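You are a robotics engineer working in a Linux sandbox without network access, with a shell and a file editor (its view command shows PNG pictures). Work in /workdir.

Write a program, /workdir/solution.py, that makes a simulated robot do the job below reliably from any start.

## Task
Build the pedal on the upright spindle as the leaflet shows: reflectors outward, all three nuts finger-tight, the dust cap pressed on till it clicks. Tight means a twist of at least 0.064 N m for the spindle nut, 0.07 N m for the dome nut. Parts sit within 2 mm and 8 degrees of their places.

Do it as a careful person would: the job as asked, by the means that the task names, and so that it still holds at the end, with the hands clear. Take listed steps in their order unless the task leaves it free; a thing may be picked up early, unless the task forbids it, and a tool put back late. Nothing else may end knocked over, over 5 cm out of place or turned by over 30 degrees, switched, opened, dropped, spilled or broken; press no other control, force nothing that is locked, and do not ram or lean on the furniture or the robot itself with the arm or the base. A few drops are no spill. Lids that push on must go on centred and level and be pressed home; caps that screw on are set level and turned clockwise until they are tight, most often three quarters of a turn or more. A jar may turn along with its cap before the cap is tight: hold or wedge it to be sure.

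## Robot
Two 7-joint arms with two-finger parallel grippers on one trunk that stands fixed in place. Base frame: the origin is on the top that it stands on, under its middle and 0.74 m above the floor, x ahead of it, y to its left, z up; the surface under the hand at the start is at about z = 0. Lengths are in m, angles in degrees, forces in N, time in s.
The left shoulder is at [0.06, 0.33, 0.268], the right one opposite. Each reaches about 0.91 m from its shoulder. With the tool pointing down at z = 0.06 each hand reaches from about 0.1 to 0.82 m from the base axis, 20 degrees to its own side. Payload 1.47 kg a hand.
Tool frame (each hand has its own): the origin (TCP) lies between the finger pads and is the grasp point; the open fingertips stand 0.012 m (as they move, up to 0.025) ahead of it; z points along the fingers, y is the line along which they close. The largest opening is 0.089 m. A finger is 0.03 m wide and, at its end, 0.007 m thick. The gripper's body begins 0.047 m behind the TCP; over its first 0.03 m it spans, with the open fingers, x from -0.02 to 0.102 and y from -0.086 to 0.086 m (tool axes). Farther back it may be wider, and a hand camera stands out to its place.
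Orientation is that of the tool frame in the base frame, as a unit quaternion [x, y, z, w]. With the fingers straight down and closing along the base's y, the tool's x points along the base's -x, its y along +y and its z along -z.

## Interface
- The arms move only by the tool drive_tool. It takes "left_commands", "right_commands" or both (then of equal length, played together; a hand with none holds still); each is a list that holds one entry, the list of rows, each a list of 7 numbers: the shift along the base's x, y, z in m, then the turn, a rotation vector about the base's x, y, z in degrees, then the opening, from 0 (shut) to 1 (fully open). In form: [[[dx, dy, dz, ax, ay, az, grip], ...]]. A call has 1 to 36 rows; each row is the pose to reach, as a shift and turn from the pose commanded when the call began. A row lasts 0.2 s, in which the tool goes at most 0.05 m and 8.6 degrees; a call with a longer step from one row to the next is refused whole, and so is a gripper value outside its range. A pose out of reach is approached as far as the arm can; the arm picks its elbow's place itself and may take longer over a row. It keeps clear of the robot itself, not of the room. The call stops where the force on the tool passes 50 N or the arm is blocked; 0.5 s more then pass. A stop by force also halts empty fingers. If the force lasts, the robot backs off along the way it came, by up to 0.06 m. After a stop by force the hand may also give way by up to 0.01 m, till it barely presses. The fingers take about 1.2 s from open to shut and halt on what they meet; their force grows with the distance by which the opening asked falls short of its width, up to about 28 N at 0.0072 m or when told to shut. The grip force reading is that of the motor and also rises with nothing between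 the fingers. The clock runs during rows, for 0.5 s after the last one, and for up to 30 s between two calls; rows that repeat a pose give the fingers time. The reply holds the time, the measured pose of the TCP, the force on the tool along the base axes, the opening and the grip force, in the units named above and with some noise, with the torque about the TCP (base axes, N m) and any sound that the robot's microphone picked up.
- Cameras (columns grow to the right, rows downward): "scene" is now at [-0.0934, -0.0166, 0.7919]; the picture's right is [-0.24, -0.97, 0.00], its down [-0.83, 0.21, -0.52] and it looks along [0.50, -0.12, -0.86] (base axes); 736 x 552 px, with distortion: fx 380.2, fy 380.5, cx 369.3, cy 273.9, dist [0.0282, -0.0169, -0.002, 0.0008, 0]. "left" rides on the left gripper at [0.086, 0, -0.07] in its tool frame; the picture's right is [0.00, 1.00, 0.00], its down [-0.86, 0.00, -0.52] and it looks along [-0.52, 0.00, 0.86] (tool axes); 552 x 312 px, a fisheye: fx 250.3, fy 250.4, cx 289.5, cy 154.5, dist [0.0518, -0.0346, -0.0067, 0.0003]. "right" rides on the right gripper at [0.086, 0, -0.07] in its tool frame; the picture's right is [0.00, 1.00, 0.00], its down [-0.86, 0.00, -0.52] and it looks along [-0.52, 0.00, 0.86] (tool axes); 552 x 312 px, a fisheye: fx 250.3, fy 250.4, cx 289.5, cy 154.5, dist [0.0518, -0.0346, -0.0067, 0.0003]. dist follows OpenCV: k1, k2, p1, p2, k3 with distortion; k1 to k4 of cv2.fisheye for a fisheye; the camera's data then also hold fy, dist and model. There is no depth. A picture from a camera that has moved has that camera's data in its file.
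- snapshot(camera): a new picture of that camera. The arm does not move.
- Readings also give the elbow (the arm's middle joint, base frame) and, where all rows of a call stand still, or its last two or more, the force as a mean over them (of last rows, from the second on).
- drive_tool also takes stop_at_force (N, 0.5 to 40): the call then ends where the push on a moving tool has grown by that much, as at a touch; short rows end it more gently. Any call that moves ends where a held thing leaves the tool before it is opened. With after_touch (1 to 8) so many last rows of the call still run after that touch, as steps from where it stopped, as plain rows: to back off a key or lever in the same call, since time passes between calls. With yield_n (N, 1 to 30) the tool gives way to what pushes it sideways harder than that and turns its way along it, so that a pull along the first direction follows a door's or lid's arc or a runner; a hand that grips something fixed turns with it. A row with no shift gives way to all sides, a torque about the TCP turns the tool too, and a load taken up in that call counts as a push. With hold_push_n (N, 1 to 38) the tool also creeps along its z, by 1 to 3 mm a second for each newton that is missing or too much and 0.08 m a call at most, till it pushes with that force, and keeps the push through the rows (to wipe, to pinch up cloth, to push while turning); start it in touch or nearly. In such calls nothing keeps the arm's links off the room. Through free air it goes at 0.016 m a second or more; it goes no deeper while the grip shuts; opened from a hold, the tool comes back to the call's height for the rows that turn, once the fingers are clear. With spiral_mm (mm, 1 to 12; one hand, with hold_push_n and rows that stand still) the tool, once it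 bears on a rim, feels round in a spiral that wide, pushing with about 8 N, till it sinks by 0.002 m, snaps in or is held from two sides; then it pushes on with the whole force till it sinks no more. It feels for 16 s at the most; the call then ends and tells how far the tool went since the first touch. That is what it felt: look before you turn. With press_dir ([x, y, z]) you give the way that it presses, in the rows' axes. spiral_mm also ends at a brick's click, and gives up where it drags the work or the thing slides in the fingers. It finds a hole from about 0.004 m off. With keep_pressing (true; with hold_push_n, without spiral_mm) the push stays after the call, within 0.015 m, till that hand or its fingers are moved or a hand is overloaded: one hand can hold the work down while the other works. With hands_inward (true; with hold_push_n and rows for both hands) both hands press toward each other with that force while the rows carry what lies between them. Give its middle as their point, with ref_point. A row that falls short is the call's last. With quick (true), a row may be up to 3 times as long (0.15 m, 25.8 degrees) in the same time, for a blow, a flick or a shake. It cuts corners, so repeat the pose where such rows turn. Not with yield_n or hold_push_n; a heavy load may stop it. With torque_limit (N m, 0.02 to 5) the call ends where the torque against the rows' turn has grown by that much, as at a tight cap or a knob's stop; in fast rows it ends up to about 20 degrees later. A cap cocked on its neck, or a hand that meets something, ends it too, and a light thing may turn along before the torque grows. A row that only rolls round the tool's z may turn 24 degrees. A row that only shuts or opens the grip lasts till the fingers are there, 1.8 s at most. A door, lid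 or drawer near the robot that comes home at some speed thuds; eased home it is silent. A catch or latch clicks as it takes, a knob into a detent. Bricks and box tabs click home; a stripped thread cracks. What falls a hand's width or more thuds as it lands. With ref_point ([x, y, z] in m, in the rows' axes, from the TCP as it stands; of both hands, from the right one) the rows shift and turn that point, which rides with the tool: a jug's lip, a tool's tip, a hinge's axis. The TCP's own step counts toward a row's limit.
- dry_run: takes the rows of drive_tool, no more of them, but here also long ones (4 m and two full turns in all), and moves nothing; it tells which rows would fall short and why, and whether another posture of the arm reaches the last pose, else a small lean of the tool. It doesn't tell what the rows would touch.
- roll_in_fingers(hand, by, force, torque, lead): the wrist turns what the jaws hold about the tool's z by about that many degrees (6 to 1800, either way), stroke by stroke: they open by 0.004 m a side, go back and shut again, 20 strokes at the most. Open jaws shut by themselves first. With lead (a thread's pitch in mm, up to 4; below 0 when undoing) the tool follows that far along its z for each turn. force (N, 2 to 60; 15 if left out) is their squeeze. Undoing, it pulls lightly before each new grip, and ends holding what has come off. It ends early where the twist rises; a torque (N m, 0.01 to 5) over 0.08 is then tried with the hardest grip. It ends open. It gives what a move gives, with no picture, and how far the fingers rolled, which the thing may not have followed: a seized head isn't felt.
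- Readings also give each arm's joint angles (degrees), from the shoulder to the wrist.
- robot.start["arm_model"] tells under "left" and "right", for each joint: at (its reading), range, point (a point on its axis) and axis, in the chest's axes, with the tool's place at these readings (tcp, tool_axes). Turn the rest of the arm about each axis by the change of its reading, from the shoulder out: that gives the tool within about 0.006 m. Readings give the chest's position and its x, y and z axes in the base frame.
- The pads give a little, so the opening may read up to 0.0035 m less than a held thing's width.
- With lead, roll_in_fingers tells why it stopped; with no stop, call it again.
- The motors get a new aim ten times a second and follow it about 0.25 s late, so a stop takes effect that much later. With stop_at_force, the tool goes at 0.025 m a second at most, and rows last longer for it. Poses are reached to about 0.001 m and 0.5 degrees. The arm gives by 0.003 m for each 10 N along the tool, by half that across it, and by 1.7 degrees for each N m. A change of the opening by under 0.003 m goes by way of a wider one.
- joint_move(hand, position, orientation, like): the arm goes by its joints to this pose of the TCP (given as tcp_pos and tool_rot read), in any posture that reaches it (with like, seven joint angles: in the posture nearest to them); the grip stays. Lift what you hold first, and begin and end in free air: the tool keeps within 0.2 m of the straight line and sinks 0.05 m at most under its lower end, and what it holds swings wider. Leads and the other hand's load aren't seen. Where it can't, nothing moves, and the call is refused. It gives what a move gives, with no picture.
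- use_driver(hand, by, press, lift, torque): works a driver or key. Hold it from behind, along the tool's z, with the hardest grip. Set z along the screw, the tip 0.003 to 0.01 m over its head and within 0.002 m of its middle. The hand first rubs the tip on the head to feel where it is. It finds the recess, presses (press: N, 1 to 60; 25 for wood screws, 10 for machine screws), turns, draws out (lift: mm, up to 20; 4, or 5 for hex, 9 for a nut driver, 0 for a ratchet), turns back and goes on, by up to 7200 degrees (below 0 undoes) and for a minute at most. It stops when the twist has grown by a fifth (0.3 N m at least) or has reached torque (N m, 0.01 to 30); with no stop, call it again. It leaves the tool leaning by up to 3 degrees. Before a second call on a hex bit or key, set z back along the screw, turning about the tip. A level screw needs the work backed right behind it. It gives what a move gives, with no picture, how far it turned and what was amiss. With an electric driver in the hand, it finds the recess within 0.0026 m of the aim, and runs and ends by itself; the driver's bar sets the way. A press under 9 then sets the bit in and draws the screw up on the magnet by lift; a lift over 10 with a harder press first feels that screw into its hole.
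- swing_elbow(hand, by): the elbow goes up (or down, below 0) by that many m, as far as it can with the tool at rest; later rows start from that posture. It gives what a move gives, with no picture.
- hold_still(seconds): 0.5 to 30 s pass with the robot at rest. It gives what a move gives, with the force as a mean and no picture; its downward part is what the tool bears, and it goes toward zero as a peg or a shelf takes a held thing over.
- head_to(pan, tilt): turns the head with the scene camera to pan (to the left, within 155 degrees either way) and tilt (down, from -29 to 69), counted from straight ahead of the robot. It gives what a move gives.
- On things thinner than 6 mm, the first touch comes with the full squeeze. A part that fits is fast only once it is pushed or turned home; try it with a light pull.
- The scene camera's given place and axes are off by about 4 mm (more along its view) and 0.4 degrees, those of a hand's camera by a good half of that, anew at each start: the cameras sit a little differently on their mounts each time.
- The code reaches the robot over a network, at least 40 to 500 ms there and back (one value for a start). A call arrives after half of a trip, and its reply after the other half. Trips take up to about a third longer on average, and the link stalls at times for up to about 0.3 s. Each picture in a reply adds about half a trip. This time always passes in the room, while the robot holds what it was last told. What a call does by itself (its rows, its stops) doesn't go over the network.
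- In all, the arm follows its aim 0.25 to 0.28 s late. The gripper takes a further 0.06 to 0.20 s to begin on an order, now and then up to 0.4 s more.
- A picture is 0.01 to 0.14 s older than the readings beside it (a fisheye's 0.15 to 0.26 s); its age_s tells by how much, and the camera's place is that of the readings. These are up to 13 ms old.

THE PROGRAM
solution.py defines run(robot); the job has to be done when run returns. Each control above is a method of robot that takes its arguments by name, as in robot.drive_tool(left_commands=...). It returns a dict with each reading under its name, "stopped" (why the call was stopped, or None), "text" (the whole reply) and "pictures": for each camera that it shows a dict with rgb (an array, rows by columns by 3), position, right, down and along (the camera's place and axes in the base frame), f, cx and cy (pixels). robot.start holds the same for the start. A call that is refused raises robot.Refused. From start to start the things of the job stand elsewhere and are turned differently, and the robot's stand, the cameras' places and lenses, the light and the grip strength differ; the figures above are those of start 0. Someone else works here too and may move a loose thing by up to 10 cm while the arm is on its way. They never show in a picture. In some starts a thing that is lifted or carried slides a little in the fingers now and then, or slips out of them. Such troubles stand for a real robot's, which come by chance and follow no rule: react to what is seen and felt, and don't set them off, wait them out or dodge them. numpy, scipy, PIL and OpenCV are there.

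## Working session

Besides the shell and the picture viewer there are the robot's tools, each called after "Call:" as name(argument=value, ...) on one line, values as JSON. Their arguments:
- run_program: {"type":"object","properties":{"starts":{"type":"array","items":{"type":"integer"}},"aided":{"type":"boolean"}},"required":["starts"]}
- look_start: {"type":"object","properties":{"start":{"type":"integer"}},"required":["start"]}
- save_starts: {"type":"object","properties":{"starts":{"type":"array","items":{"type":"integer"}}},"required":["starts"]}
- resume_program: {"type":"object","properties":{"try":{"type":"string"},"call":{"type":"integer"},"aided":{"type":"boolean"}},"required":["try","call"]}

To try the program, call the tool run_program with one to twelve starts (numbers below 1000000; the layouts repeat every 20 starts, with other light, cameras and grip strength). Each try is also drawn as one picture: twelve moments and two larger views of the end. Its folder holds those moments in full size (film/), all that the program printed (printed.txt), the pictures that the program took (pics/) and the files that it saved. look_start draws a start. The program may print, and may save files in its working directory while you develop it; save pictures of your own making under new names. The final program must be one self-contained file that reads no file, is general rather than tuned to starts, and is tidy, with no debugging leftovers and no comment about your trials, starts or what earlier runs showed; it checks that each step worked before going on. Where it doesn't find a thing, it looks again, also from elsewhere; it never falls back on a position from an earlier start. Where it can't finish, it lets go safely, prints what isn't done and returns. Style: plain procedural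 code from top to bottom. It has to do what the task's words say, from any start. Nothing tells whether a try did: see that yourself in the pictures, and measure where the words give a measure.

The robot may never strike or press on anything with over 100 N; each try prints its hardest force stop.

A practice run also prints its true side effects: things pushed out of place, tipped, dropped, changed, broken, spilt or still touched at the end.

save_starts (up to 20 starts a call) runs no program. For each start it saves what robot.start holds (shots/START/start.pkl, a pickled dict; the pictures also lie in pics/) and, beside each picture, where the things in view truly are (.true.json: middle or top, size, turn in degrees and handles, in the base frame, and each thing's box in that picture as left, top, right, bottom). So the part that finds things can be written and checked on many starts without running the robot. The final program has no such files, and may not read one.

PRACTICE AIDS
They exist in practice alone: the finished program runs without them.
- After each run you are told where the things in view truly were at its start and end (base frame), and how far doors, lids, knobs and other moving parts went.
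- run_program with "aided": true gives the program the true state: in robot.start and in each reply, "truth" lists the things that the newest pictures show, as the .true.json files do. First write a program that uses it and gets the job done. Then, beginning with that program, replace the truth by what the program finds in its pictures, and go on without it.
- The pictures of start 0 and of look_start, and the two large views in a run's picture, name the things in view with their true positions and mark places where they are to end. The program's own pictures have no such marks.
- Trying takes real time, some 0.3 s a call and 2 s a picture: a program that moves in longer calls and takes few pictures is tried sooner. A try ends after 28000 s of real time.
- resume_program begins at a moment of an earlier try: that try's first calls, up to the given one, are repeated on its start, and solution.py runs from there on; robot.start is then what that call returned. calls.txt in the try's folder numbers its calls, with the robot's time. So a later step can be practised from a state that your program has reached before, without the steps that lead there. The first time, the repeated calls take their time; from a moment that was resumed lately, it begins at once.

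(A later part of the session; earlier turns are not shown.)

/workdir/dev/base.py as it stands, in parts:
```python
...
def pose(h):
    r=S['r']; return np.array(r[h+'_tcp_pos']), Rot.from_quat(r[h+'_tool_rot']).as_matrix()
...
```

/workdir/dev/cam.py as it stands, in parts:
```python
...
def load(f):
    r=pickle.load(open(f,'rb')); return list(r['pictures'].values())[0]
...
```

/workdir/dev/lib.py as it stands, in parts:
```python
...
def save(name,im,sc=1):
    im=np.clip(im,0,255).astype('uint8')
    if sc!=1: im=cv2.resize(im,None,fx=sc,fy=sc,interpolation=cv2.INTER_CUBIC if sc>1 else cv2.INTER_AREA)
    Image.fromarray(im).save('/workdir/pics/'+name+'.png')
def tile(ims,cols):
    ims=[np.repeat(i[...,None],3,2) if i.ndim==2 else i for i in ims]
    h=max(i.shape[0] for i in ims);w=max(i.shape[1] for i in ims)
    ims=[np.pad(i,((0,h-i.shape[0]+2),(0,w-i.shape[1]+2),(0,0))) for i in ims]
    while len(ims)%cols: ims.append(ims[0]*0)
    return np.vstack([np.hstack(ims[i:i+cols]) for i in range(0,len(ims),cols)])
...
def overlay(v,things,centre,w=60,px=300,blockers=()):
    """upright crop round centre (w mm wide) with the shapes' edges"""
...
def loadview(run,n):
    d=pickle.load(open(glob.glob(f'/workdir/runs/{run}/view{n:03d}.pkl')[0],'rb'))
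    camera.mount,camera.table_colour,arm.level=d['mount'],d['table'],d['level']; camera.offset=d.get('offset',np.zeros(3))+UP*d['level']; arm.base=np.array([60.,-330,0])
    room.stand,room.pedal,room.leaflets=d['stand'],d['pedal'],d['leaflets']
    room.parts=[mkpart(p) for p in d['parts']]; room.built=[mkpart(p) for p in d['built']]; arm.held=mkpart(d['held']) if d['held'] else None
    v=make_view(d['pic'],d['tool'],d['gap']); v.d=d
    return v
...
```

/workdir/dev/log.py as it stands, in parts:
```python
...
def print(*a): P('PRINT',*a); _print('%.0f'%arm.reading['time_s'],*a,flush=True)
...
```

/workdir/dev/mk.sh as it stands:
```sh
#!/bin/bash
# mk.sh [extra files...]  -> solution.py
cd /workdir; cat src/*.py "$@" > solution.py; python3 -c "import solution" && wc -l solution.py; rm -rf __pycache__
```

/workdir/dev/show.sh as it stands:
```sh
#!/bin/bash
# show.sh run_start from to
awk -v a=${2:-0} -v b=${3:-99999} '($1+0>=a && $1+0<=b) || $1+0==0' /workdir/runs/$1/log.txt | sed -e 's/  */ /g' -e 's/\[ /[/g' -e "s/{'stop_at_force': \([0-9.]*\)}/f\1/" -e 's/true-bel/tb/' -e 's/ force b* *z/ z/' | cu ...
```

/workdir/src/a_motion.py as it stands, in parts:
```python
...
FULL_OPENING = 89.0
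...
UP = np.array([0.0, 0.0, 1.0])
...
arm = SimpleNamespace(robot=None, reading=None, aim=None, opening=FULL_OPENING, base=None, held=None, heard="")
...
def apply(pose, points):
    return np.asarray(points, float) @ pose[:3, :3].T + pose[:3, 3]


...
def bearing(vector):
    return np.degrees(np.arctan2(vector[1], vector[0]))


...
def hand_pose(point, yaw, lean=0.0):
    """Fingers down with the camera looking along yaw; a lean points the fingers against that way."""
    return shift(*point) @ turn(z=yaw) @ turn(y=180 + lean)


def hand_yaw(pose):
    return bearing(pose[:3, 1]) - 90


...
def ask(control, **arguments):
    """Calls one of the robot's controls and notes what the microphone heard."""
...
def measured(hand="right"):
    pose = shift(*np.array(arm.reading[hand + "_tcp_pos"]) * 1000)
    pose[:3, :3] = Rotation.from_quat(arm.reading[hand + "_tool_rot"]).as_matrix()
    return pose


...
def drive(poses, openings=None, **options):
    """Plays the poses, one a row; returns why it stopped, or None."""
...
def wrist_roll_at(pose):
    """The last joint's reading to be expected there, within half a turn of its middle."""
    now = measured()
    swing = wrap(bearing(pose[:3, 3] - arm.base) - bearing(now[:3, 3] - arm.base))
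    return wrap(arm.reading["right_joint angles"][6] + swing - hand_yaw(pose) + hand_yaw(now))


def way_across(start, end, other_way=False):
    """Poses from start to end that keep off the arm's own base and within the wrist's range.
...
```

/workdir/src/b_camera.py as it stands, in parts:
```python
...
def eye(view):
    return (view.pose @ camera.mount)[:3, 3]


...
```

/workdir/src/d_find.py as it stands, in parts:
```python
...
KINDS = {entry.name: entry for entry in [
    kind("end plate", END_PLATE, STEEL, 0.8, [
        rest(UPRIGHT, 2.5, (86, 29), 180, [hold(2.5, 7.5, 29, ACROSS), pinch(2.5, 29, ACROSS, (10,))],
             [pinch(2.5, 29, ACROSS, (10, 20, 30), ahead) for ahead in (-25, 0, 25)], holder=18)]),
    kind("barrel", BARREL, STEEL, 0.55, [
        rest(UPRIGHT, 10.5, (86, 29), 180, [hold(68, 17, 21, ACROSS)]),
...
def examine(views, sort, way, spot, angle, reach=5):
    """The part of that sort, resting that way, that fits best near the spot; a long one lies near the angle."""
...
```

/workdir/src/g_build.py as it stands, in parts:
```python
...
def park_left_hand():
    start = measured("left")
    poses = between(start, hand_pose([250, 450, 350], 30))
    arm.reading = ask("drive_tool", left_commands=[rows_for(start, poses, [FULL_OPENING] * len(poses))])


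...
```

```bash
cd /workdir; dev/show.sh 031_start7 985 1260 200 | head -80
```

```text
 996.1 close end plate views 128 n 3 [226.4 -302.1 19.2] yaw 97 tilt 0 match 1.01 tb [-0.4 -0.9 -0.2] yaw -83.0 tilt 0
 996.1 grip yaw -83 lean 0 point [0. 0. 17.2] roll -43 clear [6, 6]
1006.3 TROUBLE the hand fell short
1006.3 PRINT Trying again: the hand fell short.
1017.6 close end plate views 132 n 3 [226.7 -302.1 19.2] yaw 97 tilt 0 match 1.00 tb [-0.7 -0.9 -0.2] yaw -83.0 tilt 0
1017.6 dry: row 18 (row 18: joint 2, 4 at its end (1 is at the shoulder); short by 0.017 m and 0.0 degrees; another posture of the arm reaches
1017.6 dry: row 25, 30, 31, 32, 33, 34, 35 (row 25: the arm would meet the robot's body; short by 0.001 m and 342.0 degrees; another posture o
1017.6 dry: row 10 (row 10: joint 2, 4 at its end (1 is at the shoulder); short by 0.011 m and 0.0 degrees; another posture of the arm reaches
1017.6 dry: row 10 (row 10: the arm would meet the robot's body; short by 0.015 m and 0.0 degrees; another posture of the arm reaches the last
1017.6 grip yaw -263 lean 10 point [-14. 0. 22.2] roll 134 clear [6, 6]
1037.8 held view 136 0.64 d [0.2 0.2 0.2] rot [0. 0. -0.3] foot [226.6 -301.5 51.6] tb [0.4 -0.5 0.1] yaw -83.0 tilt 0
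1037.8 picked gap 29.2 lean [0. -0.] foot [226.6 -301.5 51.6] tb [0.4 -0.5 0.1] yaw -83.0 tilt 0
1044.3 held view 137 0.66 d [0.3 -0.2 0.3] rot [-0. 0.1 0.2] foot [298. -129. 151.6] tb [0. -0. 0.2] yaw 87.0 tilt 0
1046.4 held view 138 0.70 d [-0.1 0.1 -0. ] rot [-0. 0. -0.] foot [297.2 -130.6 126.1] tb [-0.2 -0.4 0.7] yaw 87.0 tilt 0
1053.5 in [-0.6 0.5 -6.6] foot [297.7 -129. 112.9] tb [-0.7 0. -0.1] yaw 87.0 tilt 0
1055.7 slid foot [298.4 -129.6 108.3] tb [-0.4 -0.4 0.5] yaw 87.0 tilt 0
1058.4 push_down
1068.6 > {'hold_push_n': 10} z 135.4 side [0.4 0.4] F [-1.4, -0.5, 9.9] T [-0.06, 0.09, 0.02] gap 22.9 
1070.4 pushed -0.5
1076.3 seat view 139 end plate THERE pedal -92.8 [0.4 0.4] match 0.78 tone 1.44 raised -0.6 turned -0.0 off [0.3 -0.1] tb [-0.6 -0.7 -0.1] yaw 87.0 tilt 0
1076.3 fit_dome_nut
1081.0 dry: row 25, 26, 27 (row 25: joint 7 at its end (1 is at the shoulder); short by 0.001 m and 90.0 degrees; another posture of the arm r
1081.0 dry: row 26, 27, 28, 29 (row 26: joint 7 at its end (1 is at the shoulder); short by 0.001 m and 85.0 degrees; another posture of the a
1105.5 close dome nut views 141 n 6 [472. -384.6 6.5] yaw 11 tilt 0 match 0.90 tb [-0. -0.4 0.5] yaw 134.0 tilt 0
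1105.5 grip None
1105.5 grip yaw -79 lean -0 point [-7. 0. 18.6] roll -57 clear [3, 1]
1119.4 > f5 row 32 (right hand): the arm was blocked (forearm on something outside); the commanded pos {'the right forearm leant on something, up to 58 N': '', 'hardest press of base, trunk or arm so 
1120.1 > {} {'the right forearm leant on something, up to 15 N': '', 'hardest press of base, trunk or arm so far': '57 N', 'stops so far': 1} z 95.1 side [-1.9 0.1] F [-1.2, -0.2, 0.8] T [0.0, 0.0, 0.
1120.1 TROUBLE a finger met something beside the dome nut
1120.1 PRINT Trying again: a finger met something beside the dome nut.
1123.5 > {} {'hardest press of base, trunk or arm so far': '57 N', 'stops so far': 1} z 74.4 side [-33.7 21.3] F [0.4, 0.2, -0.2] T [0.07, 0.02, 0.0] gap 20.9 
1124.3 > {} {'hardest press of base, trunk or arm so far': '57 N', 'stops so far': 1} z 74.1 side [0. 0.] F [0.1, 0.4, 0.8] T [-0.01, -0.05, 0.02] gap 20.9 
1129.8 > {} {'hardest press of base, trunk or arm so far': '57 N', 'stops so far': 1} z 157.0 side [7.4 -6. ] F [-0.1, -0.4, 0.6] T [-0.01, 0.04, 0.01] gap 20.9 
1131.2 > {} {'hardest press of base, trunk or arm so far': '57 N', 'stops so far': 1} z 91.1 side [-1.9 0. ] F [-0.2, 0.8, 0.6] T [0.06, 0.02, 0.03] gap 20.9 
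1132.0 > {} {'hardest press of base, trunk or arm so far': '57 N', 'stops so far': 1} z 91.1 side [0.3 0. ] F [0.0, -0.5, -0.1] T [-0.05, -0.01, -0.01] gap 20.9 
1135.6 > {} {'hardest press of base, trunk or arm so far': '57 N', 'stops so far': 1} z 188.9 side [23.7 -18.7] F [0.5, 0.4, -0.5] T [-0.04, 0.01, 0.01] gap 20.9 
1136.4 > {} {'hardest press of base, trunk or arm so far': '57 N', 'stops so far': 1} z 189.2 side [0. -0.2] F [-1.3, 0.1, 0.3] T [-0.01, 0.0, 0.01] gap 20.9 
1140.7 > {} {'hardest press of base, trunk or arm so far': '57 N', 'stops so far': 1} z 91.9 side [-23.2 17.5] F [0.3, 0.0, -0.6] T [0.0, -0.03, -0.04] gap 20.9 
1141.5 > {} {'hardest press of base, trunk or arm so far': '57 N', 'stops so far': 1} z 92.1 side [0. -0.2] F [0.3, -0.2, -0.8] T [0.0, -0.02, -0.02] gap 20.9 
1147.0 > {} {'hardest press of base, trunk or arm so far': '57 N', 'stops so far': 1} z 159.8 side [-6.7 7.9] F [-0.7, -0.7, -0.1] T [0.02, -0.02, 0.02] gap 20.9 
1148.4 > {} {'hardest press of base, trunk or arm so far': '57 N', 'stops so far': 1} z 75.2 side [-1.6 -0.7] F [-0.3, -0.3, 0.5] T [0.0, -0.01, -0.01] gap 20.9 
1149.1 > {} {'hardest press of base, trunk or arm so far': '57 N', 'stops so far': 1} z 74.9 side [-0.4 0.1] F [0.8, 0.0, -0.3] T [0.0, 0.0, 0.01] gap 20.9 
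1152.4 > {} {'hardest press of base, trunk or arm so far': '57 N', 'stops so far': 1} z 196.9 side [33. -25.6] F [0.6, 0.2, 0.1] T [0.02, 0.03, -0.04] gap 20.9 
1153.2 > {} {'hardest press of base, trunk or arm so far': '57 N', 'stops so far': 1} z 196.9 side [0. 0.] F [0.4, -0.1, 0.5] T [-0.04, 0.02, -0.01] gap 20.9 
1153.2 close dome nut views 148 n 6 [471.9 -384.6 6.5] yaw 14 tilt 0 match 0.90 tb [0.1 -0.4 0.5] yaw 134.0 tilt 0
1153.2 grip None
1153.2 grip yaw -91 lean 0 point [0. 0. 18.6] roll -46 clear [2, 3]
1155.6 > {} {'hardest press of base, trunk or arm so far': '57 N', 'stops so far': 1} z 197.0 side [0. 0.] F [0.1, -0.3, 0.5] T [0.0, 0.02, -0.01] gap 20.9 
1157.0 > {} {'hardest press of base, trunk or arm so far': '57 N', 'stops so far': 1} z 197.3 side [-1.6 -0.1] F [0.3, 0.2, -0.1] T [0.01, -0.01, -0.02] gap 20.9 
1157.8 > {} {'hardest press of base, trunk or arm so far': '57 N', 'stops so far': 1} z 197.3 side [0.1 -0.1] F [0.5, 0.3, -0.9] T [0.01, 0.02, 0.0] gap 20.9 
1158.8 > {} {'hardest press of base, trunk or arm so far': '57 N', 'stops so far': 1} z 197.2 side [0. -0.1] F [0.7, 0.1, -0.9] T [-0.02, -0.01, -0.04] gap 20.9 
1165.9 > f5 row 33 (right hand): the arm was blocked (forearm on something outside); the commanded pos {'the right forearm leant on something, up to 57 N': '', 'hardest press of base, trunk or arm so 
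1166.9 > {} {'the right forearm leant on something, up to 10 N': '', 'hardest press of base, trunk or arm so far': '57 N', 'stops so far': 2} z 94.2 side [-1.2 0.9] F [0.2, 0.4, -0.8] T [0.02, 0.01, -
1166.9 TROUBLE a finger met something beside the dome nut
1166.9 PRINT Trying again: a finger met something beside the dome nut.
1170.4 > {} {'hardest press of base, trunk or arm so far': '57 N', 'stops so far': 2} z 74.0 side [-36.7 25.6] F [-0.2, -0.6, -0.5] T [0.06, -0.01, 0.0] gap 20.9 
1171.1 > {} {'hardest press of base, trunk or arm so far': '57 N', 'stops so far': 2} z 74.2 side [0. 0.2] F [0.2, 0.3, 0.7] T [0.01, 0.01, 0.0] gap 20.9 
1176.7 > {} {'hardest press of base, trunk or arm so far': '57 N', 'stops so far': 2} z 157.7 side [7.5 -6.1] F [0.4, -0.3, 0.6] T [0.01, -0.03, 0.04] gap 20.9 
1178.0 > {} {'hardest press of base, trunk or arm so far': '57 N', 'stops so far': 2} z 89.4 side [0.6 -1.9] F [0.6, 0.4, 0.3] T [-0.03, 0.03, 0.01] gap 20.9 
1178.8 > {} {'hardest press of base, trunk or arm so far': '57 N', 'stops so far': 2} z 89.3 side [-0.3 0. ] F [-0.9, 0.4, -0.7] T [-0.01, -0.01, -0.02] gap 20.9 
1182.5 > {} {'hardest press of base, trunk or arm so far': '57 N', 'stops so far': 2} z 193.0 side [23.1 -17.1] F [0.1, 0.0, -0.1] T [-0.01, -0.02, 0.02] gap 20.9 
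1183.2 > {} {'hardest press of base, trunk or arm so far': '57 N', 'stops so far': 2} z 193.1 side [0. -0.1] F [-0.5, -0.4, 0.6] T [0.02, 0.0, -0.04] gap 20.9 
1187.4 > {} {'hardest press of base, trunk or arm so far': '57 N', 'stops so far': 2} z 89.4 side [-22. 18.8] F [0.0, -0.7, -0.6] T [-0.01, 0.03, 0.01] gap 20.9 
1188.2 > {} {'hardest press of base, trunk or arm so far': '57 N', 'stops so far': 2} z 89.5 side [0. -0.2] F [-0.1, 0.9, 0.5] T [0.03, -0.04, -0.02] gap 20.9 
1193.7 > {} {'hardest press of base, trunk or arm so far': '57 N', 'stops so far': 2} z 158.9 side [-8.1 7. ] F [-0.1, 0.6, -0.1] T [-0.02, 0.02, 0.02] gap 20.9 
1195.1 > {} {'hardest press of base, trunk or arm so far': '57 N', 'stops so far': 2} z 73.5 side [0.1 -1.5] F [-0.7, 0.4, 0.0] T [0.01, -0.01, -0.01] gap 20.9 
1195.9 > {} {'hardest press of base, trunk or arm so far': '57 N', 'stops so far': 2} z 73.4 side [-0.1 0.3] F [0.1, 0.6, -0.4] T [-0.04, 0.0, 0.02] gap 20.9 
1199.1 > {} {'hardest press of base, trunk or arm so far': '57 N', 'stops so far': 2} z 197.3 side [29. -25.] F [0.6, 0.6, 0.4] T [-0.03, -0.03, 0.01] gap 20.9 
1199.9 > {} {'hardest press of base, trunk or arm so far': '57 N', 'stops so far': 2} z 197.6 side [0.1 -0.2] F [0.2, -0.2, 0.9] T [0.0, 0.02, -0.02] gap 20.9 
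1199.9 close dome nut views 155 n 6 [472. -384.4 6.5] yaw 11 tilt 0 match 0.87 tb [0. -0.6 0.5] yaw 134.0 tilt 0
1199.9 grip None
1199.9 grip yaw -199 lean 45 point [-7. 0. 18.6] roll 62 clear [4, 2]
1202.9 > {} {'hardest press of base, trunk or arm so far': '57 N', 'stops so far': 2} z 197.6 side [0. 0.1] F [-0.4, 0.4, 0.6] T [-0.01, -0.01, 0.04] gap 20.9 
1207.0 > {} {'hardest press of base, trunk or arm so far': '57 N', 'stops so far': 2} z 261.3 side [-7.2 3.4] F [-0.3, -0.4, -0.2] T [0.02, 0.0, -0.03] gap 20.9 
1207.8 > {} {'hardest press of base, trunk or arm so far': '57 N', 'stops so far': 2} z 261.3 side [-0.2 0. ] F [-0.3, 0.1, 0.8] T [0.02, 0.01, -0.02] gap 20.9 
1208.7 > {} {'hardest press of base, trunk or arm so far': '57 N', 'stops so far': 2} z 261.2 side [0. 0.3] F [-0.5, -0.2, -0.3] T [0.02, -0.03, 0.0] gap 20.9 
1216.5 > f5 {'hardest press of base, trunk or arm so far': '57 N', 'stops so far': 2} z 81.2 side [1.2 0.7] F [-1.1, 0.0, -0.5] T [0.01, -0.02, 0.02] gap 20.9 
1219.1 > f5 {'hardest press of base, trunk or arm so far': '57 N', 'stops so far': 2} z 32.7 side [-0.2 -0.1] F [1.1, 0.4, 0.4] T [-0.01, 0.03, -0.01] gap 20.9 
1219.8 > {} {'hardest press of base, trunk or arm so far': '57 N', 'stops so far': 2} z 31.7 side [-0.2 -0.2] F [0.1, 0.1, -0.8] T [0.02, 0.03, -0.02] gap 20.9 
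1220.6 > {} {'hardest press of base, trunk or arm so far': '57 N', 'stops so far': 2} z 32.8 side [-0.7 -0.6] F [-0.2, -0.6, -0.8] T [0.02, 0.01, 0.01] gap 20.9 
```

```bash
cd /workdir; export OMP_NUM_THREADS=1 OPENBLAS_NUM_THREADS=1; grep -h -A3 "close dome nut" runs/0[23]*/log.txt | grep -A1 -B3 "shut gap" | grep "close\|shut" | awk '/close/{c=$0} /shut/{n=split(c,a," "); print a[n], $4}' | sort -n | tr '\n' ';'; echo; cat dev/t46.py dev/t47.py; head -5 runs/031_start7/calls.txt; ls runs/031_start7 | grep -v view
```

```text
0 11.4;0 12.3;0 12.6;0 12.6;0 12.6;0 12.7;0 12.8;0 12.8;0 12.9;0 12.9;0 13.2;0 14.7;90 12.9;90 13.0;90 13.0;90 15.6;90 15.8;90 15.9;
exec(open('/workdir/dev/lib.py').read())
import re
for run in sys.argv[1:]:
  for line in open(f'/workdir/runs/{run}/log.txt'):
    m=re.search(r'close (dome nut) views (\d+)\s+\[(.*?)\]',line)
    if not m: continue
    n=int(m[2]); xy=list(map(float,m[3].split()))[:2]
    V=[loadview(run,k) for k in (n,n+1,n+2)]; k=KINDS[m[1]]
    print(run,n,xy,['%.2f'%examine(V,k,way,np.array(xy),0,4).match for way in k.rests],line[line.find('true-bel'):].strip())
exec(open('/workdir/dev/lib.py').read())
ims=[]
for run,n,xy in (('021_start1',179,[174.6,-352.8]),('023_start2',27,[479.8,-471.5]),('021_start0',140,[501.2,-139.3]),('023_start15',131,[501.8,-58.8])):
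    V=[loadview(run,k) for k in (n,n+1,n+2)]; k=KINDS['dome nut']
    R=[examine(V,k,way,np.array(xy),0,4) for way in k.rests]
    for v in V:
        ims+=[overlay(v,[],[*xy,6],30,210)]+[overlay(v,[(k.shape,r.pose)],[*xy,6],30,210) for r in R]
    print([round(np.linalg.norm(eye(v)-[*xy,6])) for v in V])
save('t47',tile(ims,9))
1 3.4 s drive_tool
2 4.1 s drive_tool
3 8.9 s drive_tool
4 13.7 s drive_tool
5 14.6 s drive_tool
calls.txt
film
film.png
log.txt
maps021.pkl
pics
printed.txt
solution.py
```

```bash
cd /workdir; python3 - <<'E'
import pickle,numpy as np
np.set_printoptions(suppress=True,precision=4,linewidth=200)
s=pickle.load(open('shots/7/start.pkl','rb'))
m=s['arm_model']['right']
for k,v in m.items(): print(k,np.array(v))
print(s['chest position'],s['right_elbow'])
E
```

```text
at [-56.79 -35.63  31.05 130.47  17.7   81.5  146.56]
range [[-175.  175.]
 [-116.  118.]
 [-175.  175.]
 [  -3.  181.]
 [-175.  175.]
 [ -95.  178.]
 [-175.  175.]]
point [[ 0.06   -0.33    0.    ]
 [ 0.06   -0.33    0.    ]
 [-0.0335 -0.1872  0.2382]
 [ 0.0092 -0.2029  0.2644]
 [ 0.314  -0.3758  0.2868]
 [ 0.314  -0.3758  0.2868]
 [ 0.3775 -0.4177  0.1898]]
axis [[ 0.      0.      1.    ]
 [ 0.8367  0.5476  0.    ]
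 [-0.319   0.4874  0.8128]
 [ 0.4872  0.82   -0.3005]
 [ 0.8255 -0.5447 -0.1478]
 [ 0.5508  0.8347  0.0002]
 [ 0.0001  0.0002 -1.    ]]
slides [False False False False False False False]
tcp [ 0.3775 -0.4177  0.04  ]
tool_axes [[-1.     -0.0004 -0.0001]
 [-0.0004  1.      0.0002]
 [ 0.0001  0.0002 -1.    ]]
[-0.0001, -0.0001, 0.268] [0.0085, -0.2028, 0.533]
```

View /workdir/runs/031_start7/film.png

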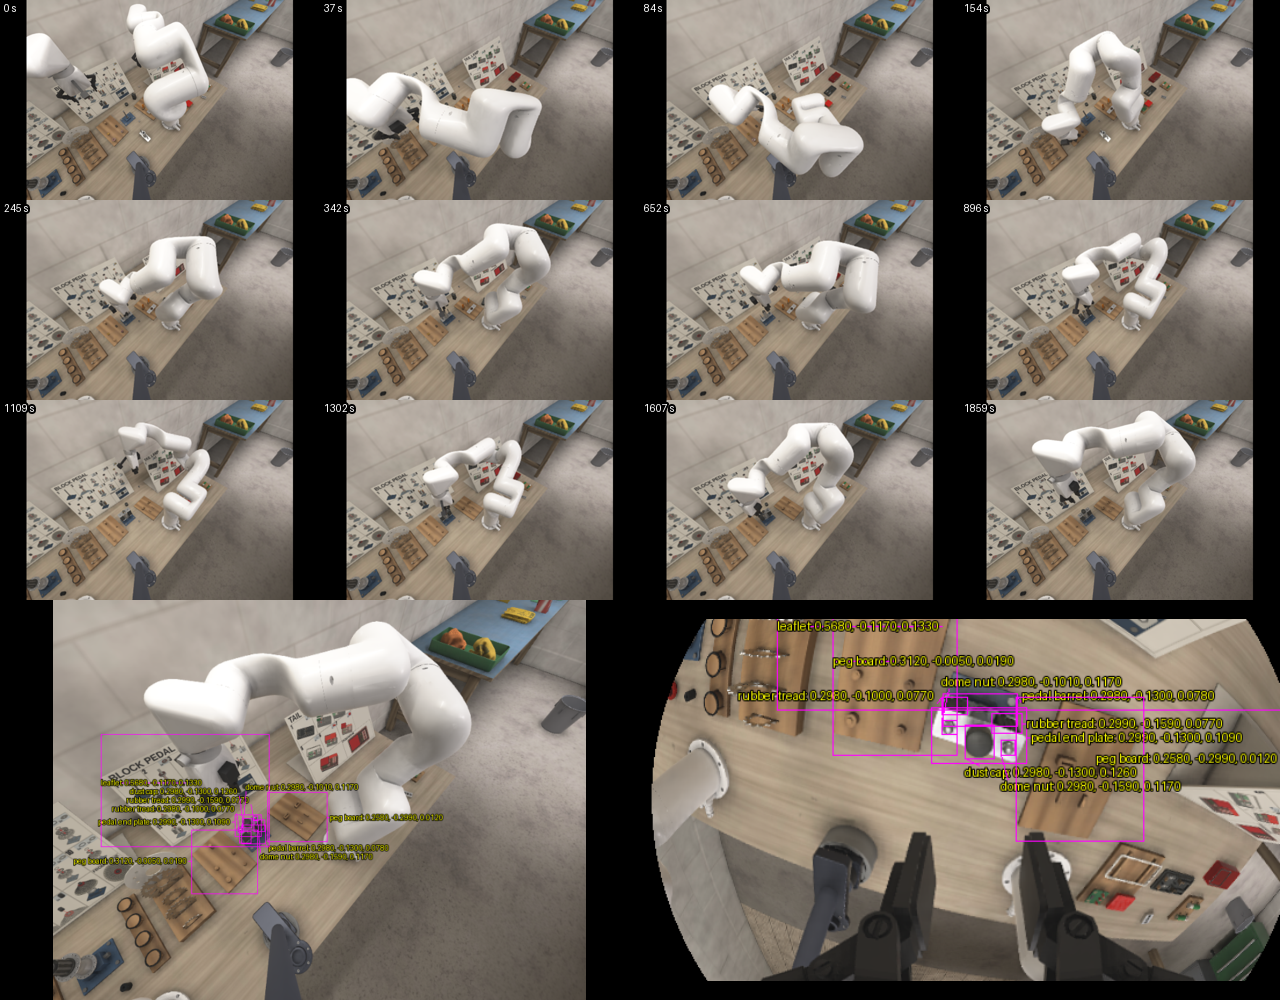

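```bash
cd /workdir; ls runs/031_start7/film runs/031_start7/pics | head -30; grep -h "leant\|blocked" runs/0[23]*/log.txt | cut -c1-300 | head -20; grep -c "dry:" runs/031*/log.txt; grep -h "dry:" runs/031*/log.txt | sed -e 's/.*(row [0-9]*: //' -e 's/; short.*//' | sort | uniq -c
```

```text
runs/031_start7/film:
00_0s.png
01_37s.png
02_84s.png
03_154s.png
04_245s.png
05_342s.png
06_652s.png
07_896s.png
08_1109s.png
09_1302s.png
10_1607s.png
11_1859s.png

runs/031_start7/pics:
000_left.json
000_left.png
000_right.json
000_right.png
000_scene.json
000_scene.png
009_right.json
009_right.png
013_right.json
013_right.png
018_right.json
018_right.png
023_right.json
023_right.png
029_right.json
1158.8      >  {}  {'the right forearm leant on something, up to 5 N': ''} z 49.9 side [-7.4  2. ] F [0.4, -0.2, 0.0] T [-0.03, 0.0, 0.0] gap 20.8 
1162.8      >  {'stop_at_force': 5}  {'the right forearm leant on something, up to 4 N': ''} z 29.7 side [ 0.3 -0.4] F [-0.2, -0.3, -0.3] T [0.01, 0.01, 0.02] gap 20.8 
 683.5      >  {}  {'the right forearm leant on something, up to 8 N': ''} z 122.6 side [0.4 0. ] F [-0.8, 0.5, 0.9] T [0.03, -0.04, 0.01] gap 33.2 
 684.3       >  {}  {'the right forearm leant on something, up to 8 N': ''} z 122.6 side [0. 0.] F [-0.2, -1.3, 0.0] T [0.0, 0.02, 0.03] gap 33.2 
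 687.2      >  {}  {'the right forearm leant on something, up to 35 N': '', 'hardest press of base, trunk or arm so far': '35 N'} z 121.6 side [-0.8  0.4] F [0.0, 1.0, -0.2] T [0.0, 0.02, 0.01] gap 33.2 
 695.6      >  {'stop_at_force': 5}  {'the right forearm leant on something, up to 5 N': '', 'hardest press of base, trunk or arm so far': '35 N'} z 68.4 side [ 0.  -0.2] F [0.8, 0.2, 0.4] T [-0.01, 0.01, 0.02] gap 33.2 
1119.4      >  {'stop_at_force': 5} row 32 (right hand): the arm was blocked (forearm on something outside); the commanded pos {'the right forearm leant on something, up to 58 N': '', 'hardest press of base, trunk or arm so far': '57 N', 'stops so far': 1} z 56.7 side [ 7.5 -2. ] F [-0.3, 0.1, 0.7] 
1120.1      >  {}  {'the right forearm leant on something, up to 15 N': '', 'hardest press of base, trunk or arm so far': '57 N', 'stops so far': 1} z 95.1 side [-1.9  0.1] F [-1.2, -0.2, 0.8] T [0.0, 0.0, 0.0] gap 20.9 
1165.9      >  {'stop_at_force': 5} row 33 (right hand): the arm was blocked (forearm on something outside); the commanded pos {'the right forearm leant on something, up to 57 N': '', 'hardest press of base, trunk or arm so far': '57 N', 'stops so far': 2} z 56.6 side [ 7.4 -0.8] F [-0.8, 0.5, -0.8]
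1166.9      >  {}  {'the right forearm leant on something, up to 10 N': '', 'hardest press of base, trunk or arm so far': '57 N', 'stops so far': 2} z 94.2 side [-1.2  0.9] F [0.2, 0.4, -0.8] T [0.02, 0.01, -0.03] gap 20.9 
runs/031_start3/log.txt:5
runs/031_start5/log.txt:66
runs/031_start7/log.txt:13
runs/031_start9/log.txt:0
      2 joint 2, 4 at its end (1 is at the shoulder)
      4 joint 2, 7 at its end (1 is at the shoulder)
      2 joint 3, 7 at its end (1 is at the shoulder)
      2 joint 4 at its end (1 is at the shoulder)
      6 joint 7 at its end (1 is at the shoulder)
      1 the arm wou
      1 the arm would 
      1 the arm would meet the 
      1 the arm would meet the robot
      1 the arm would meet the robot's
     61 the arm would meet the robot's body
      1 the arm would meet the robot's body; 
      1 the arm would meet the robot's body; sho
```

```bash
cd /workdir; cat > dev/e13.py <<'E'

import time
np.set_printoptions(linewidth=220, suppress=True, precision=0)
def swivel():
    e=np.array(arm.reading['right_elbow'])*1000; T=measured(); s=arm.base+UP*268
    w=apply(T,[0,0,-247]); d=(w-s)*[1,1,0]; d/=np.linalg.norm(d)
    return 'elbow z %.0f side %.0f'%(e[2],np.cross(d,e-s)[2])
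def st(tag): print(tag,'%.1f'%arm.reading['time_s'],measured()[:3,3],'yaw %.0f'%hand_yaw(measured()),swivel(),np.array(arm.reading['right_joint angles']),(arm.reading.get('stopped') or '')[:80])
def run(robot):
    arm.robot, arm.reading, arm.held = robot, robot.start, None
    arm.aim, arm.opening = measured(), FULL_OPENING
    arm.base = np.array(robot.start["arm_model"]["right"]["point"][0]) * 1000
    park_left_hand(); st('start')
    rng=np.random.default_rng(1)
    for swing in (0,1):
        for k in range(14):
            p=[rng.uniform(180,420),rng.uniform(-520,0),rng.choice([200,260])]; yaw=rng.uniform(0,360)
            goal=hand_pose(p,yaw); exp=wrist_roll_at(goal)
            r=drive(way_across(arm.aim,goal)); st('  moved (exp %.0f) %s'%(exp,r or ''))
            if swing:
                try:
                    arm.reading=ask('swing_elbow',hand='right',by=0.3); st('     swung')
                    if k<2: print(arm.reading['text'][:400])
                except Trouble as e: print(e)
E
dev/mk.sh dev/e13.py
```

```text
2141 solution.py
```

Call:
run_program(starts=[7,9], aided=true)

```text
start 7: the program ran to its end; ended at 139 s after 50 calls; force stops 0; side effects: none; picture: runs/032_start7/film.png
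truly, at the start (base frame, m): large bearing middle [0.237, 0.024, 0.025], turned -85.0 degrees; pedal barrel middle [0.113, -0.132, 0.042], turned 2.0 degrees; small bearing middle [0.243, -0.044, 0.025], turned -85.0 degrees; brass washer middle [0.297, 0.028, 0.023], turned -85.0 degrees; pedal end plate middle [0.226, -0.303, 0.019], turned -83.0 degrees; rubber tread middle [0.204, -0.421, 0.012], turned -157.0 degrees; amber reflector middle [0.283, -0.329, 0.041], turned 7.0 degrees; rubber tread middle [0.404, -0.28, 0.031], turned -59.0 degrees; amber reflector middle [0.276, -0.265, 0.041], turned 7.0 degrees; spindle nut middle [0.302, -0.039, 0.025], turned -85.0 degrees; dust cap middle [0.403, -0.197, 0.01], turned -25.0 degrees; dome nut middle [0.223, -0.175, 0.007], turned 36.0 degrees; dome nut middle [0.472, -0.385, 0.007], turned 134.0 degrees; leaflet middle [0.568, -0.117, 0.133], turned -93.0 degrees; spoke guard middle [0.401, 0.16, 0.077], turned -90.0 degrees; shiny twenty-eight-tooth sprocket middle [0.353, 0.16, 0.065], turned -90.0 degrees
truly, at the end (base frame, m): large bearing middle [0.237, 0.024, 0.025], turned -85.0 degrees; pedal barrel middle [0.113, -0.132, 0.042], turned 2.0 degrees; small bearing middle [0.243, -0.044, 0.025], turned -85.0 degrees; brass washer middle [0.297, 0.028, 0.023], turned -85.0 degrees; pedal end plate middle [0.226, -0.303, 0.019], turned -83.0 degrees; rubber tread middle [0.204, -0.421, 0.012], turned -157.0 degrees; amber reflector middle [0.283, -0.329, 0.041], turned 7.0 degrees; rubber tread middle [0.404, -0.28, 0.031], turned -59.0 degrees; amber reflector middle [0.276, -0.265, 0.041], turned 7.0 degrees; spindle nut middle [0.302, -0.039, 0.025], turned -85.0 degrees; dust cap middle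 [0.403, -0.197, 0.01], turned -25.0 degrees; dome nut middle [0.223, -0.175, 0.007], turned 36.0 degrees; dome nut middle [0.472, -0.385, 0.007], turned 134.0 degrees; white seal middle [0.134, -0.505, 0.019], turned -90.0 degrees; leaflet middle [0.401, -0.657, 0.133], turned -91.0 degrees; peg board middle [0.258, -0.3, 0.012], turned -83.0 degrees
 8. 123.   2.  68.  47.] 
     swung 73.0 [388. -71. 259.] yaw -190 elbow z 565 side 6 [ 30. -11.   8. 123.   2.  68.  47.] 
  moved (exp -99)  77.0 [ 243. -515.  260.] yaw -128 elbow z 455 side -206 [  9. -59. -37. 146. -31.  88. -64.] 
     swung 78.4 [ 243. -515.  260.] yaw -128 elbow z 508 side -69 [-27. -46. -14. 148. -10.  77. -87.] 
  moved (exp 153)  83.0 [355. -86. 259.] yaw 78 elbow z 489 side 201 [-39. -46.  60. 127.  39.  83. 108.] 
     swung 84.4 [356. -86. 259.] yaw 78 elbow z 553 side 75 [ -3. -23.  37. 129.  14.  70. 129.] 
  moved (exp -140)  92.3 [ 333. -102.  200.] yaw -13 elbow z 564 side -0 [  41.  -20.   -1.  142.   -0.   58. -127.] 
     swung 93.2 [ 333. -102.  200.] yaw -13 elbow z 562 side -1 [  41.  -20.   -1.  142.   -0.   58. -126.] 
  moved (exp 50)  99.3 [ 216. -269.  199.] yaw -208 elbow z 394 side 135 [ -5. -75.  20. 168.  19.  86.  27.] 
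     swung 100.4 [ 217. -270.  200.] yaw -208 elbow z 410 side 77 [  6. -72.  11. 168.  11.  83.  36.] 
  moved (exp -109)  103.5 [ 321. -507.  258.] yaw -118 elbow z 510 side -152 [ 16. -43. -39. 140. -26.  78. -71.] 
     swung 104.6 [ 322. -506.  258.] yaw -118 elbow z 537 side -77 [ -7. -35. -22. 140. -13.  72. -84.] 
  moved (exp -10)  108.6 [402. -92. 200.] yaw -122 elbow z 567 side 12 [ 19.  -8.  15. 130.   2.  58. -25.] 
     swung 109.4 [402. -92. 200.] yaw -122 elbow z 567 side 12 [ 19.  -8.  15. 130.   2.  58. -25.] 
  moved (exp 152)  115.0 [ 239. -120.  259.] yaw 76 elbow z 481 side 174 [  1. -52.  35. 145.  28.  83. 124.] 
     swung 116.2 [ 239. -120.  259.] yaw 76 elbow z 517 side 77 [ 27. -43.  18. 146.  12.  76. 141.] 
  moved (exp 82)  119.2 [ 379. -486.  261.] yaw 59 elbow z 555 side -54 [ -2. -25. -21. 134.  -9.  70. 103.] 
     swung 120.0 [ 379. -485.  261.] yaw 59 elbow z 551 side -50 [ -2. -25. -21. 134.  -9.  70. 103.] 
  moved (exp -67)  126.0 [ 270. -355.  260.] yaw -111 elbow z 415 side -215 [ 44. -69. -30. 152. -28.  94. -39.] 
     swung 127.4 [ 270. -355.  260.] yaw -111 elbow z 468 side -63 [  8. -57. -10. 154.  -9.  83. -65.] 
  moved (exp 102)  132.0 [ 224. -312.  259.] yaw -266 elbow z 380 side 208 [-38. -77.  23. 156.  23.  99.  57.] 
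     swung 133.2 [ 224. -312.  260.] yaw -266 elbow z 419 side 89 [-11. -70.  10. 157.   9.  92.  78.] 
  moved (exp -93)  137.3 [ 281. -464.  201.] yaw -132 elbow z 458 side -192 [ 18. -58. -40. 155. -34.  77. -46.] 
     swung 138.7 [ 281. -464.  200.] yaw -132 elbow z 513 side -45 [-19. -44. -11. 157.  -8.  66. -71.]

start 9: the program ran to its end; ended at 154 s after 50 calls; force stops 0; side effects: none; picture: runs/032_start9/film.png
truly, at the start (base frame, m): large bearing middle [0.194, -0.222, 0.025], turned -86.0 degrees; pedal barrel middle [0.147, -0.467, 0.042], turned -56.0 degrees; small bearing middle [0.199, -0.29, 0.025], turned -86.0 degrees; brass washer middle [0.254, -0.218, 0.023], turned -86.0 degrees; pedal end plate middle [0.326, -0.535, 0.019], turned -90.0 degrees; rubber tread middle [0.272, -0.634, 0.031], turned 12.0 degrees; amber reflector middle [0.38, -0.567, 0.041], turned 0.0 degrees; rubber tread middle [0.159, -0.588, 0.031], turned 168.0 degrees; amber reflector middle [0.38, -0.503, 0.041], turned 0.0 degrees; spindle nut middle [0.258, -0.286, 0.025], turned -86.0 degrees; dust cap middle [0.283, -0.375, 0.01], turned -54.0 degrees; dome nut middle [0.428, -0.556, 0.017], turned 59.0 degrees; dome nut middle [0.281, -0.581, 0.017], turned -146.0 degrees; spoke guard middle [0.451, -0.09, 0.077], turned -90.0 degrees; shiny twenty-eight-tooth sprocket middle [0.403, -0.09, 0.065], turned -90.0 degrees; sprocket spacer middle [0.449, 0.032, 0.027], turned -90.0 degrees
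truly, at the end (base frame, m): large bearing middle [0.194, -0.222, 0.025], turned -86.0 degrees; pedal barrel middle [0.147, -0.467, 0.042], turned -56.0 degrees; small bearing middle [0.199, -0.29, 0.025], turned -86.0 degrees; brass washer middle [0.254, -0.218, 0.023], turned -86.0 degrees; pedal end plate middle [0.326, -0.535, 0.019], turned -90.0 degrees; rubber tread middle [0.272, -0.634, 0.031], turned 12.0 degrees; amber reflector middle [0.38, -0.567, 0.041], turned 0.0 degrees; rubber tread middle [0.159, -0.588, 0.031], turned 168.0 degrees; amber reflector middle [0.38, -0.503, 0.041], turned 0.0 degrees; spindle nut middle [0.258, -0.286, 0.025], turned -86.0 degrees; dust cap middle [0.283, -0.375, 0.01], turned -54.0 degrees; dome nut middle [0.428, -0.556, 0.017], turned 59.0 degrees; dome nut middle [0.281, -0.581, 0.017], turned -146.0 degrees; peg board middle [0.358, -0.535, 0.012], turned -90.0 degrees; peg board middle [0.268, -0.251, 0.019], turned -86.0 degrees; leaflet middle [0.596, -0.424, 0.133], turned -94.0 degrees
3.   2.  68.  46.] 
     swung 79.8 [386. -72. 264.] yaw -190 elbow z 566 side 11 [ 26. -12.  11. 123.   3.  68.  46.] 
  moved (exp -100)  83.9 [ 244. -515.  260.] yaw -128 elbow z 461 side -194 [  6. -58. -36. 146. -29.  86. -65.] 
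     swung 85.4 [ 245. -516.  261.] yaw -128 elbow z 508 side -80 [-22. -46. -17. 148. -13.  78. -84.] 
  moved (exp 156)  90.5 [355. -85. 261.] yaw 77 elbow z 505 side 177 [-34. -41.  58. 127.  35.  80. 112.] 
     swung 92.3 [355. -86. 261.] yaw 77 elbow z 559 side 40 [ 14. -20.  23. 130.   8.  69. 135.] 
  moved (exp -134)  100.8 [ 332. -101.  200.] yaw -13 elbow z 561 side -27 [  53.  -21.  -12.  142.   -5.   58. -122.] 
     swung 102.0 [ 332. -101.  200.] yaw -13 elbow z 561 side -27 [  53.  -21.  -12.  142.   -5.   58. -122.] 
  moved (exp 54)  108.9 [ 216. -269.  200.] yaw -208 elbow z 406 side 91 [  3. -72.  14. 168.  13.  84.  34.] 
     swung 110.2 [ 216. -268.  200.] yaw -208 elbow z 416 side 62 [  9. -71.   9. 168.   9.  83.  39.] 
  moved (exp -107)  113.5 [ 322. -508.  259.] yaw -118 elbow z 507 side -164 [ 20. -44. -41. 139. -28.  79. -69.] 
     swung 115.1 [ 322. -507.  259.] yaw -118 elbow z 540 side -66 [-10. -34. -20. 140. -12.  72. -85.] 
  moved (exp -11)  119.3 [401. -89. 200.] yaw -122 elbow z 567 side 14 [ 16.  -8.  19. 131.   4.  58. -25.] 
     swung 120.5 [401. -89. 200.] yaw -122 elbow z 567 side 14 [ 16.  -8.  19. 131.   4.  58. -25.] 
  moved (exp 151)  125.5 [ 238. -120.  260.] yaw 76 elbow z 474 side 186 [ -2. -54.  37. 144.  29.  84. 123.] 
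     swung 127.2 [ 238. -121.  260.] yaw 76 elbow z 522 side 50 [ 35. -42.  12. 146.   8.  75. 145.] 
  moved (exp 86)  131.2 [ 380. -486.  260.] yaw 59 elbow z 548 side -76 [  9. -27. -30. 134. -14.  71. 107.] 
     swung 132.5 [ 380. -486.  260.] yaw 59 elbow z 556 side -43 [ -5. -25. -18. 134.  -8.  70. 102.] 
  moved (exp -69)  139.8 [ 269. -355.  260.] yaw -111 elbow z 425 side -201 [ 40. -67. -29. 152. -26.  92. -42.] 
     swung 141.4 [ 269. -355.  261.] yaw -111 elbow z 470 side -58 [  6. -57.  -9. 154.  -8.  84. -66.] 
  moved (exp 100)  146.2 [ 223. -314.  260.] yaw -265 elbow z 379 side 210 [-40. -78.  23. 156.  23. 100.  55.] 
     swung 147.9 [ 223. -314.  260.] yaw -265 elbow z 425 side 23 [  1. -69.   2. 158.   2.  91.  87.] 
  moved (exp -83)  152.2 [ 281. -466.  200.] yaw -132 elbow z 414 side -246 [ 30. -67. -48. 153. -43.  86. -38.] 
     swung 153.9 [ 281. -465.  201.] yaw -132 elbow z 510 side -76 [-10. -45. -19. 157. -14.  68. -66.]
```

```bash
cd /workdir; head -28 runs/032_start7/printed.txt | cut -c1-420
```

```text
start 3.8 [ 378. -418.  308.] yaw 0 elbow z 533 side 109 [-57. -36.  31. 130.  18.  82. 147.] 
  moved (exp -128)  14.2 [303. -24. 200.] yaw -19 elbow z 563 side 27 [  29.  -14.   21.  136.    6.   58. -115.] 
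  moved (exp -114)  16.7 [ 253. -300.  201.] yaw -62 elbow z 454 side 8 [   6.  -61.    2.  165.    2.   76. -111.] 
  moved (exp -69)  18.2 [ 278. -234.  200.] yaw -89 elbow z 493 side 80 [  4. -51.  17. 160.  14.  70. -81.] 
  moved (exp -121)  19.6 [ 310. -350.  200.] yaw -76 elbow z 512 side -1 [  -4.  -45.   -0.  158.    0.   66. -108.] 
  moved (exp 48)  23.7 [ 254. -283.  260.] yaw -215 elbow z 409 side 215 [-36. -71.  29. 153.  27.  95.  12.] 
  moved (exp -144)  27.5 [ 228. -382.  202.] yaw -90 elbow z 425 side -61 [ -5. -68. -10. 167.  -9.  81. -98.] 
  moved (exp -138)  30.2 [ 248. -267.  200.] yaw -14 elbow z 455 side -51 [  29.  -61.   -9.  165.   -8.   76. -139.] 
  moved (exp 106)  37.6 [ 354. -240.  259.] yaw -260 elbow z 489 side 183 [-40. -49.  43. 140.  31.  82.  67.] 
  moved (exp 171)  39.8 [218. -14. 200.] yaw 42 elbow z 362 side 279 [-26. -76.  62. 136.  60.  97. 150.] 
  moved (exp -54)  45.5 [ 330. -116.  261.] yaw -139 elbow z 532 side 119 [-10. -34.  39. 135.  22.  74. -22.] 
  moved (exp -32)  49.0 [ 401. -502.  259.] yaw -194 elbow z 562 side 28 [-44. -19.  15. 130.   5.  68. -17.] 
  moved (exp -85)  54.0 [ 195. -184.  262.] yaw -53 elbow z 441 side 132 [  19.  -64.   18.  154.   16.   88. -100.] 
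  moved (exp -36)  57.7 [ 322. -386.  200.] yaw -177 elbow z 511 side 87 [-37. -44.  22. 156.  17.  67. -31.] 
  moved (exp 151)  61.7 [ 304. -129.  259.] yaw 53 elbow z 378 side 275 [-46. -74.  51. 135.  50. 103. 115.] 
  moved (exp 87)  63.0 [ 378. -165.  259.] yaw 69 elbow z 433 side 247 [-57. -62.  57. 130.  48.  94.  94.] 
     swung 64.9 [ 379. -165.  258.] yaw 69 elbow z 560 side 28 [ 14. -23.  12. 134.   5.  69. 134.] 
time_s: 64.9
left_tcp_pos: [0.2507, 0.4505, 0.3504]
left_tool_rot: [-0.257, 0.966, 0.0, -0.001]
left_ft_force: [0.6, -0.2, 0.4]
left_wrist_torque: [0.02, 0.02, 0.04]
left_opening: 0.0889
left_gripper_force: 0.1
left_joint angles: [18.4, -58.8, -25.4, 134.1, -21.9, 101.2, -150.1]
left_elbow: [-0.1491, 0.4227, 0.4614]
right_tcp_pos: [0.3786, -0.165, 0.2585]
right_tool_rot: [-0.566, 0.824, 0.001, 0.0
```

```bash
cd /workdir; export OMP_NUM_THREADS=1 OPENBLAS_NUM_THREADS=1; cat > dev/t51.py <<'E'
exec(open('/workdir/dev/lib.py').read())
ims=[]
for run,n,xy in (('031_start3',226,[216,-177]),('031_start3',230,[216,-177]),('031_start3',233,[216,-177]),('031_start3',237,[216,-177]),('031_start3',240,[216,-177]),('031_start7',141,[472,-385]),('031_start7',144,[472,-385])):
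    V=[loadview(run,k) for k in (n,n+1,n+2)]; k=KINDS['dome nut']
    R=[examine(V,k,way,np.array(xy),0,4) for way in k.rests]
    for v in V:
        ims+=[overlay(v,[],[*xy,6],26,180)]+[overlay(v,[(k.shape,r.pose)],[*xy,6],26,180) for r in R]
    print([round(np.linalg.norm(eye(v)-[*xy,6])) for v in V],[round(r.match,2) for r in R],bearing(R[1].pose[:3,2]))
save('a',tile(ims,9))
E
python3 dev/t51.py
```

```text
[161, 163, 161] [np.float64(0.9), np.float64(0.69)] 111.85990407335147
[159, 158, 160] [np.float64(0.91), np.float64(0.75)] -57.122025198369286
[141, 141, 140] [np.float64(0.6), np.float64(0.41)] 112.77784423066136
[159, 160, 161] [np.float64(0.85), np.float64(0.93)] -70.89516614985457
[143, 142, 142] [np.float64(0.79), np.float64(0.62)] 117.10879338836958
[179, 275, 270] [np.float64(0.89), np.float64(0.76)] 131.07777928917488
[179, 182, 276] [np.float64(0.87), np.float64(0.54)] 83.6153871951797
```

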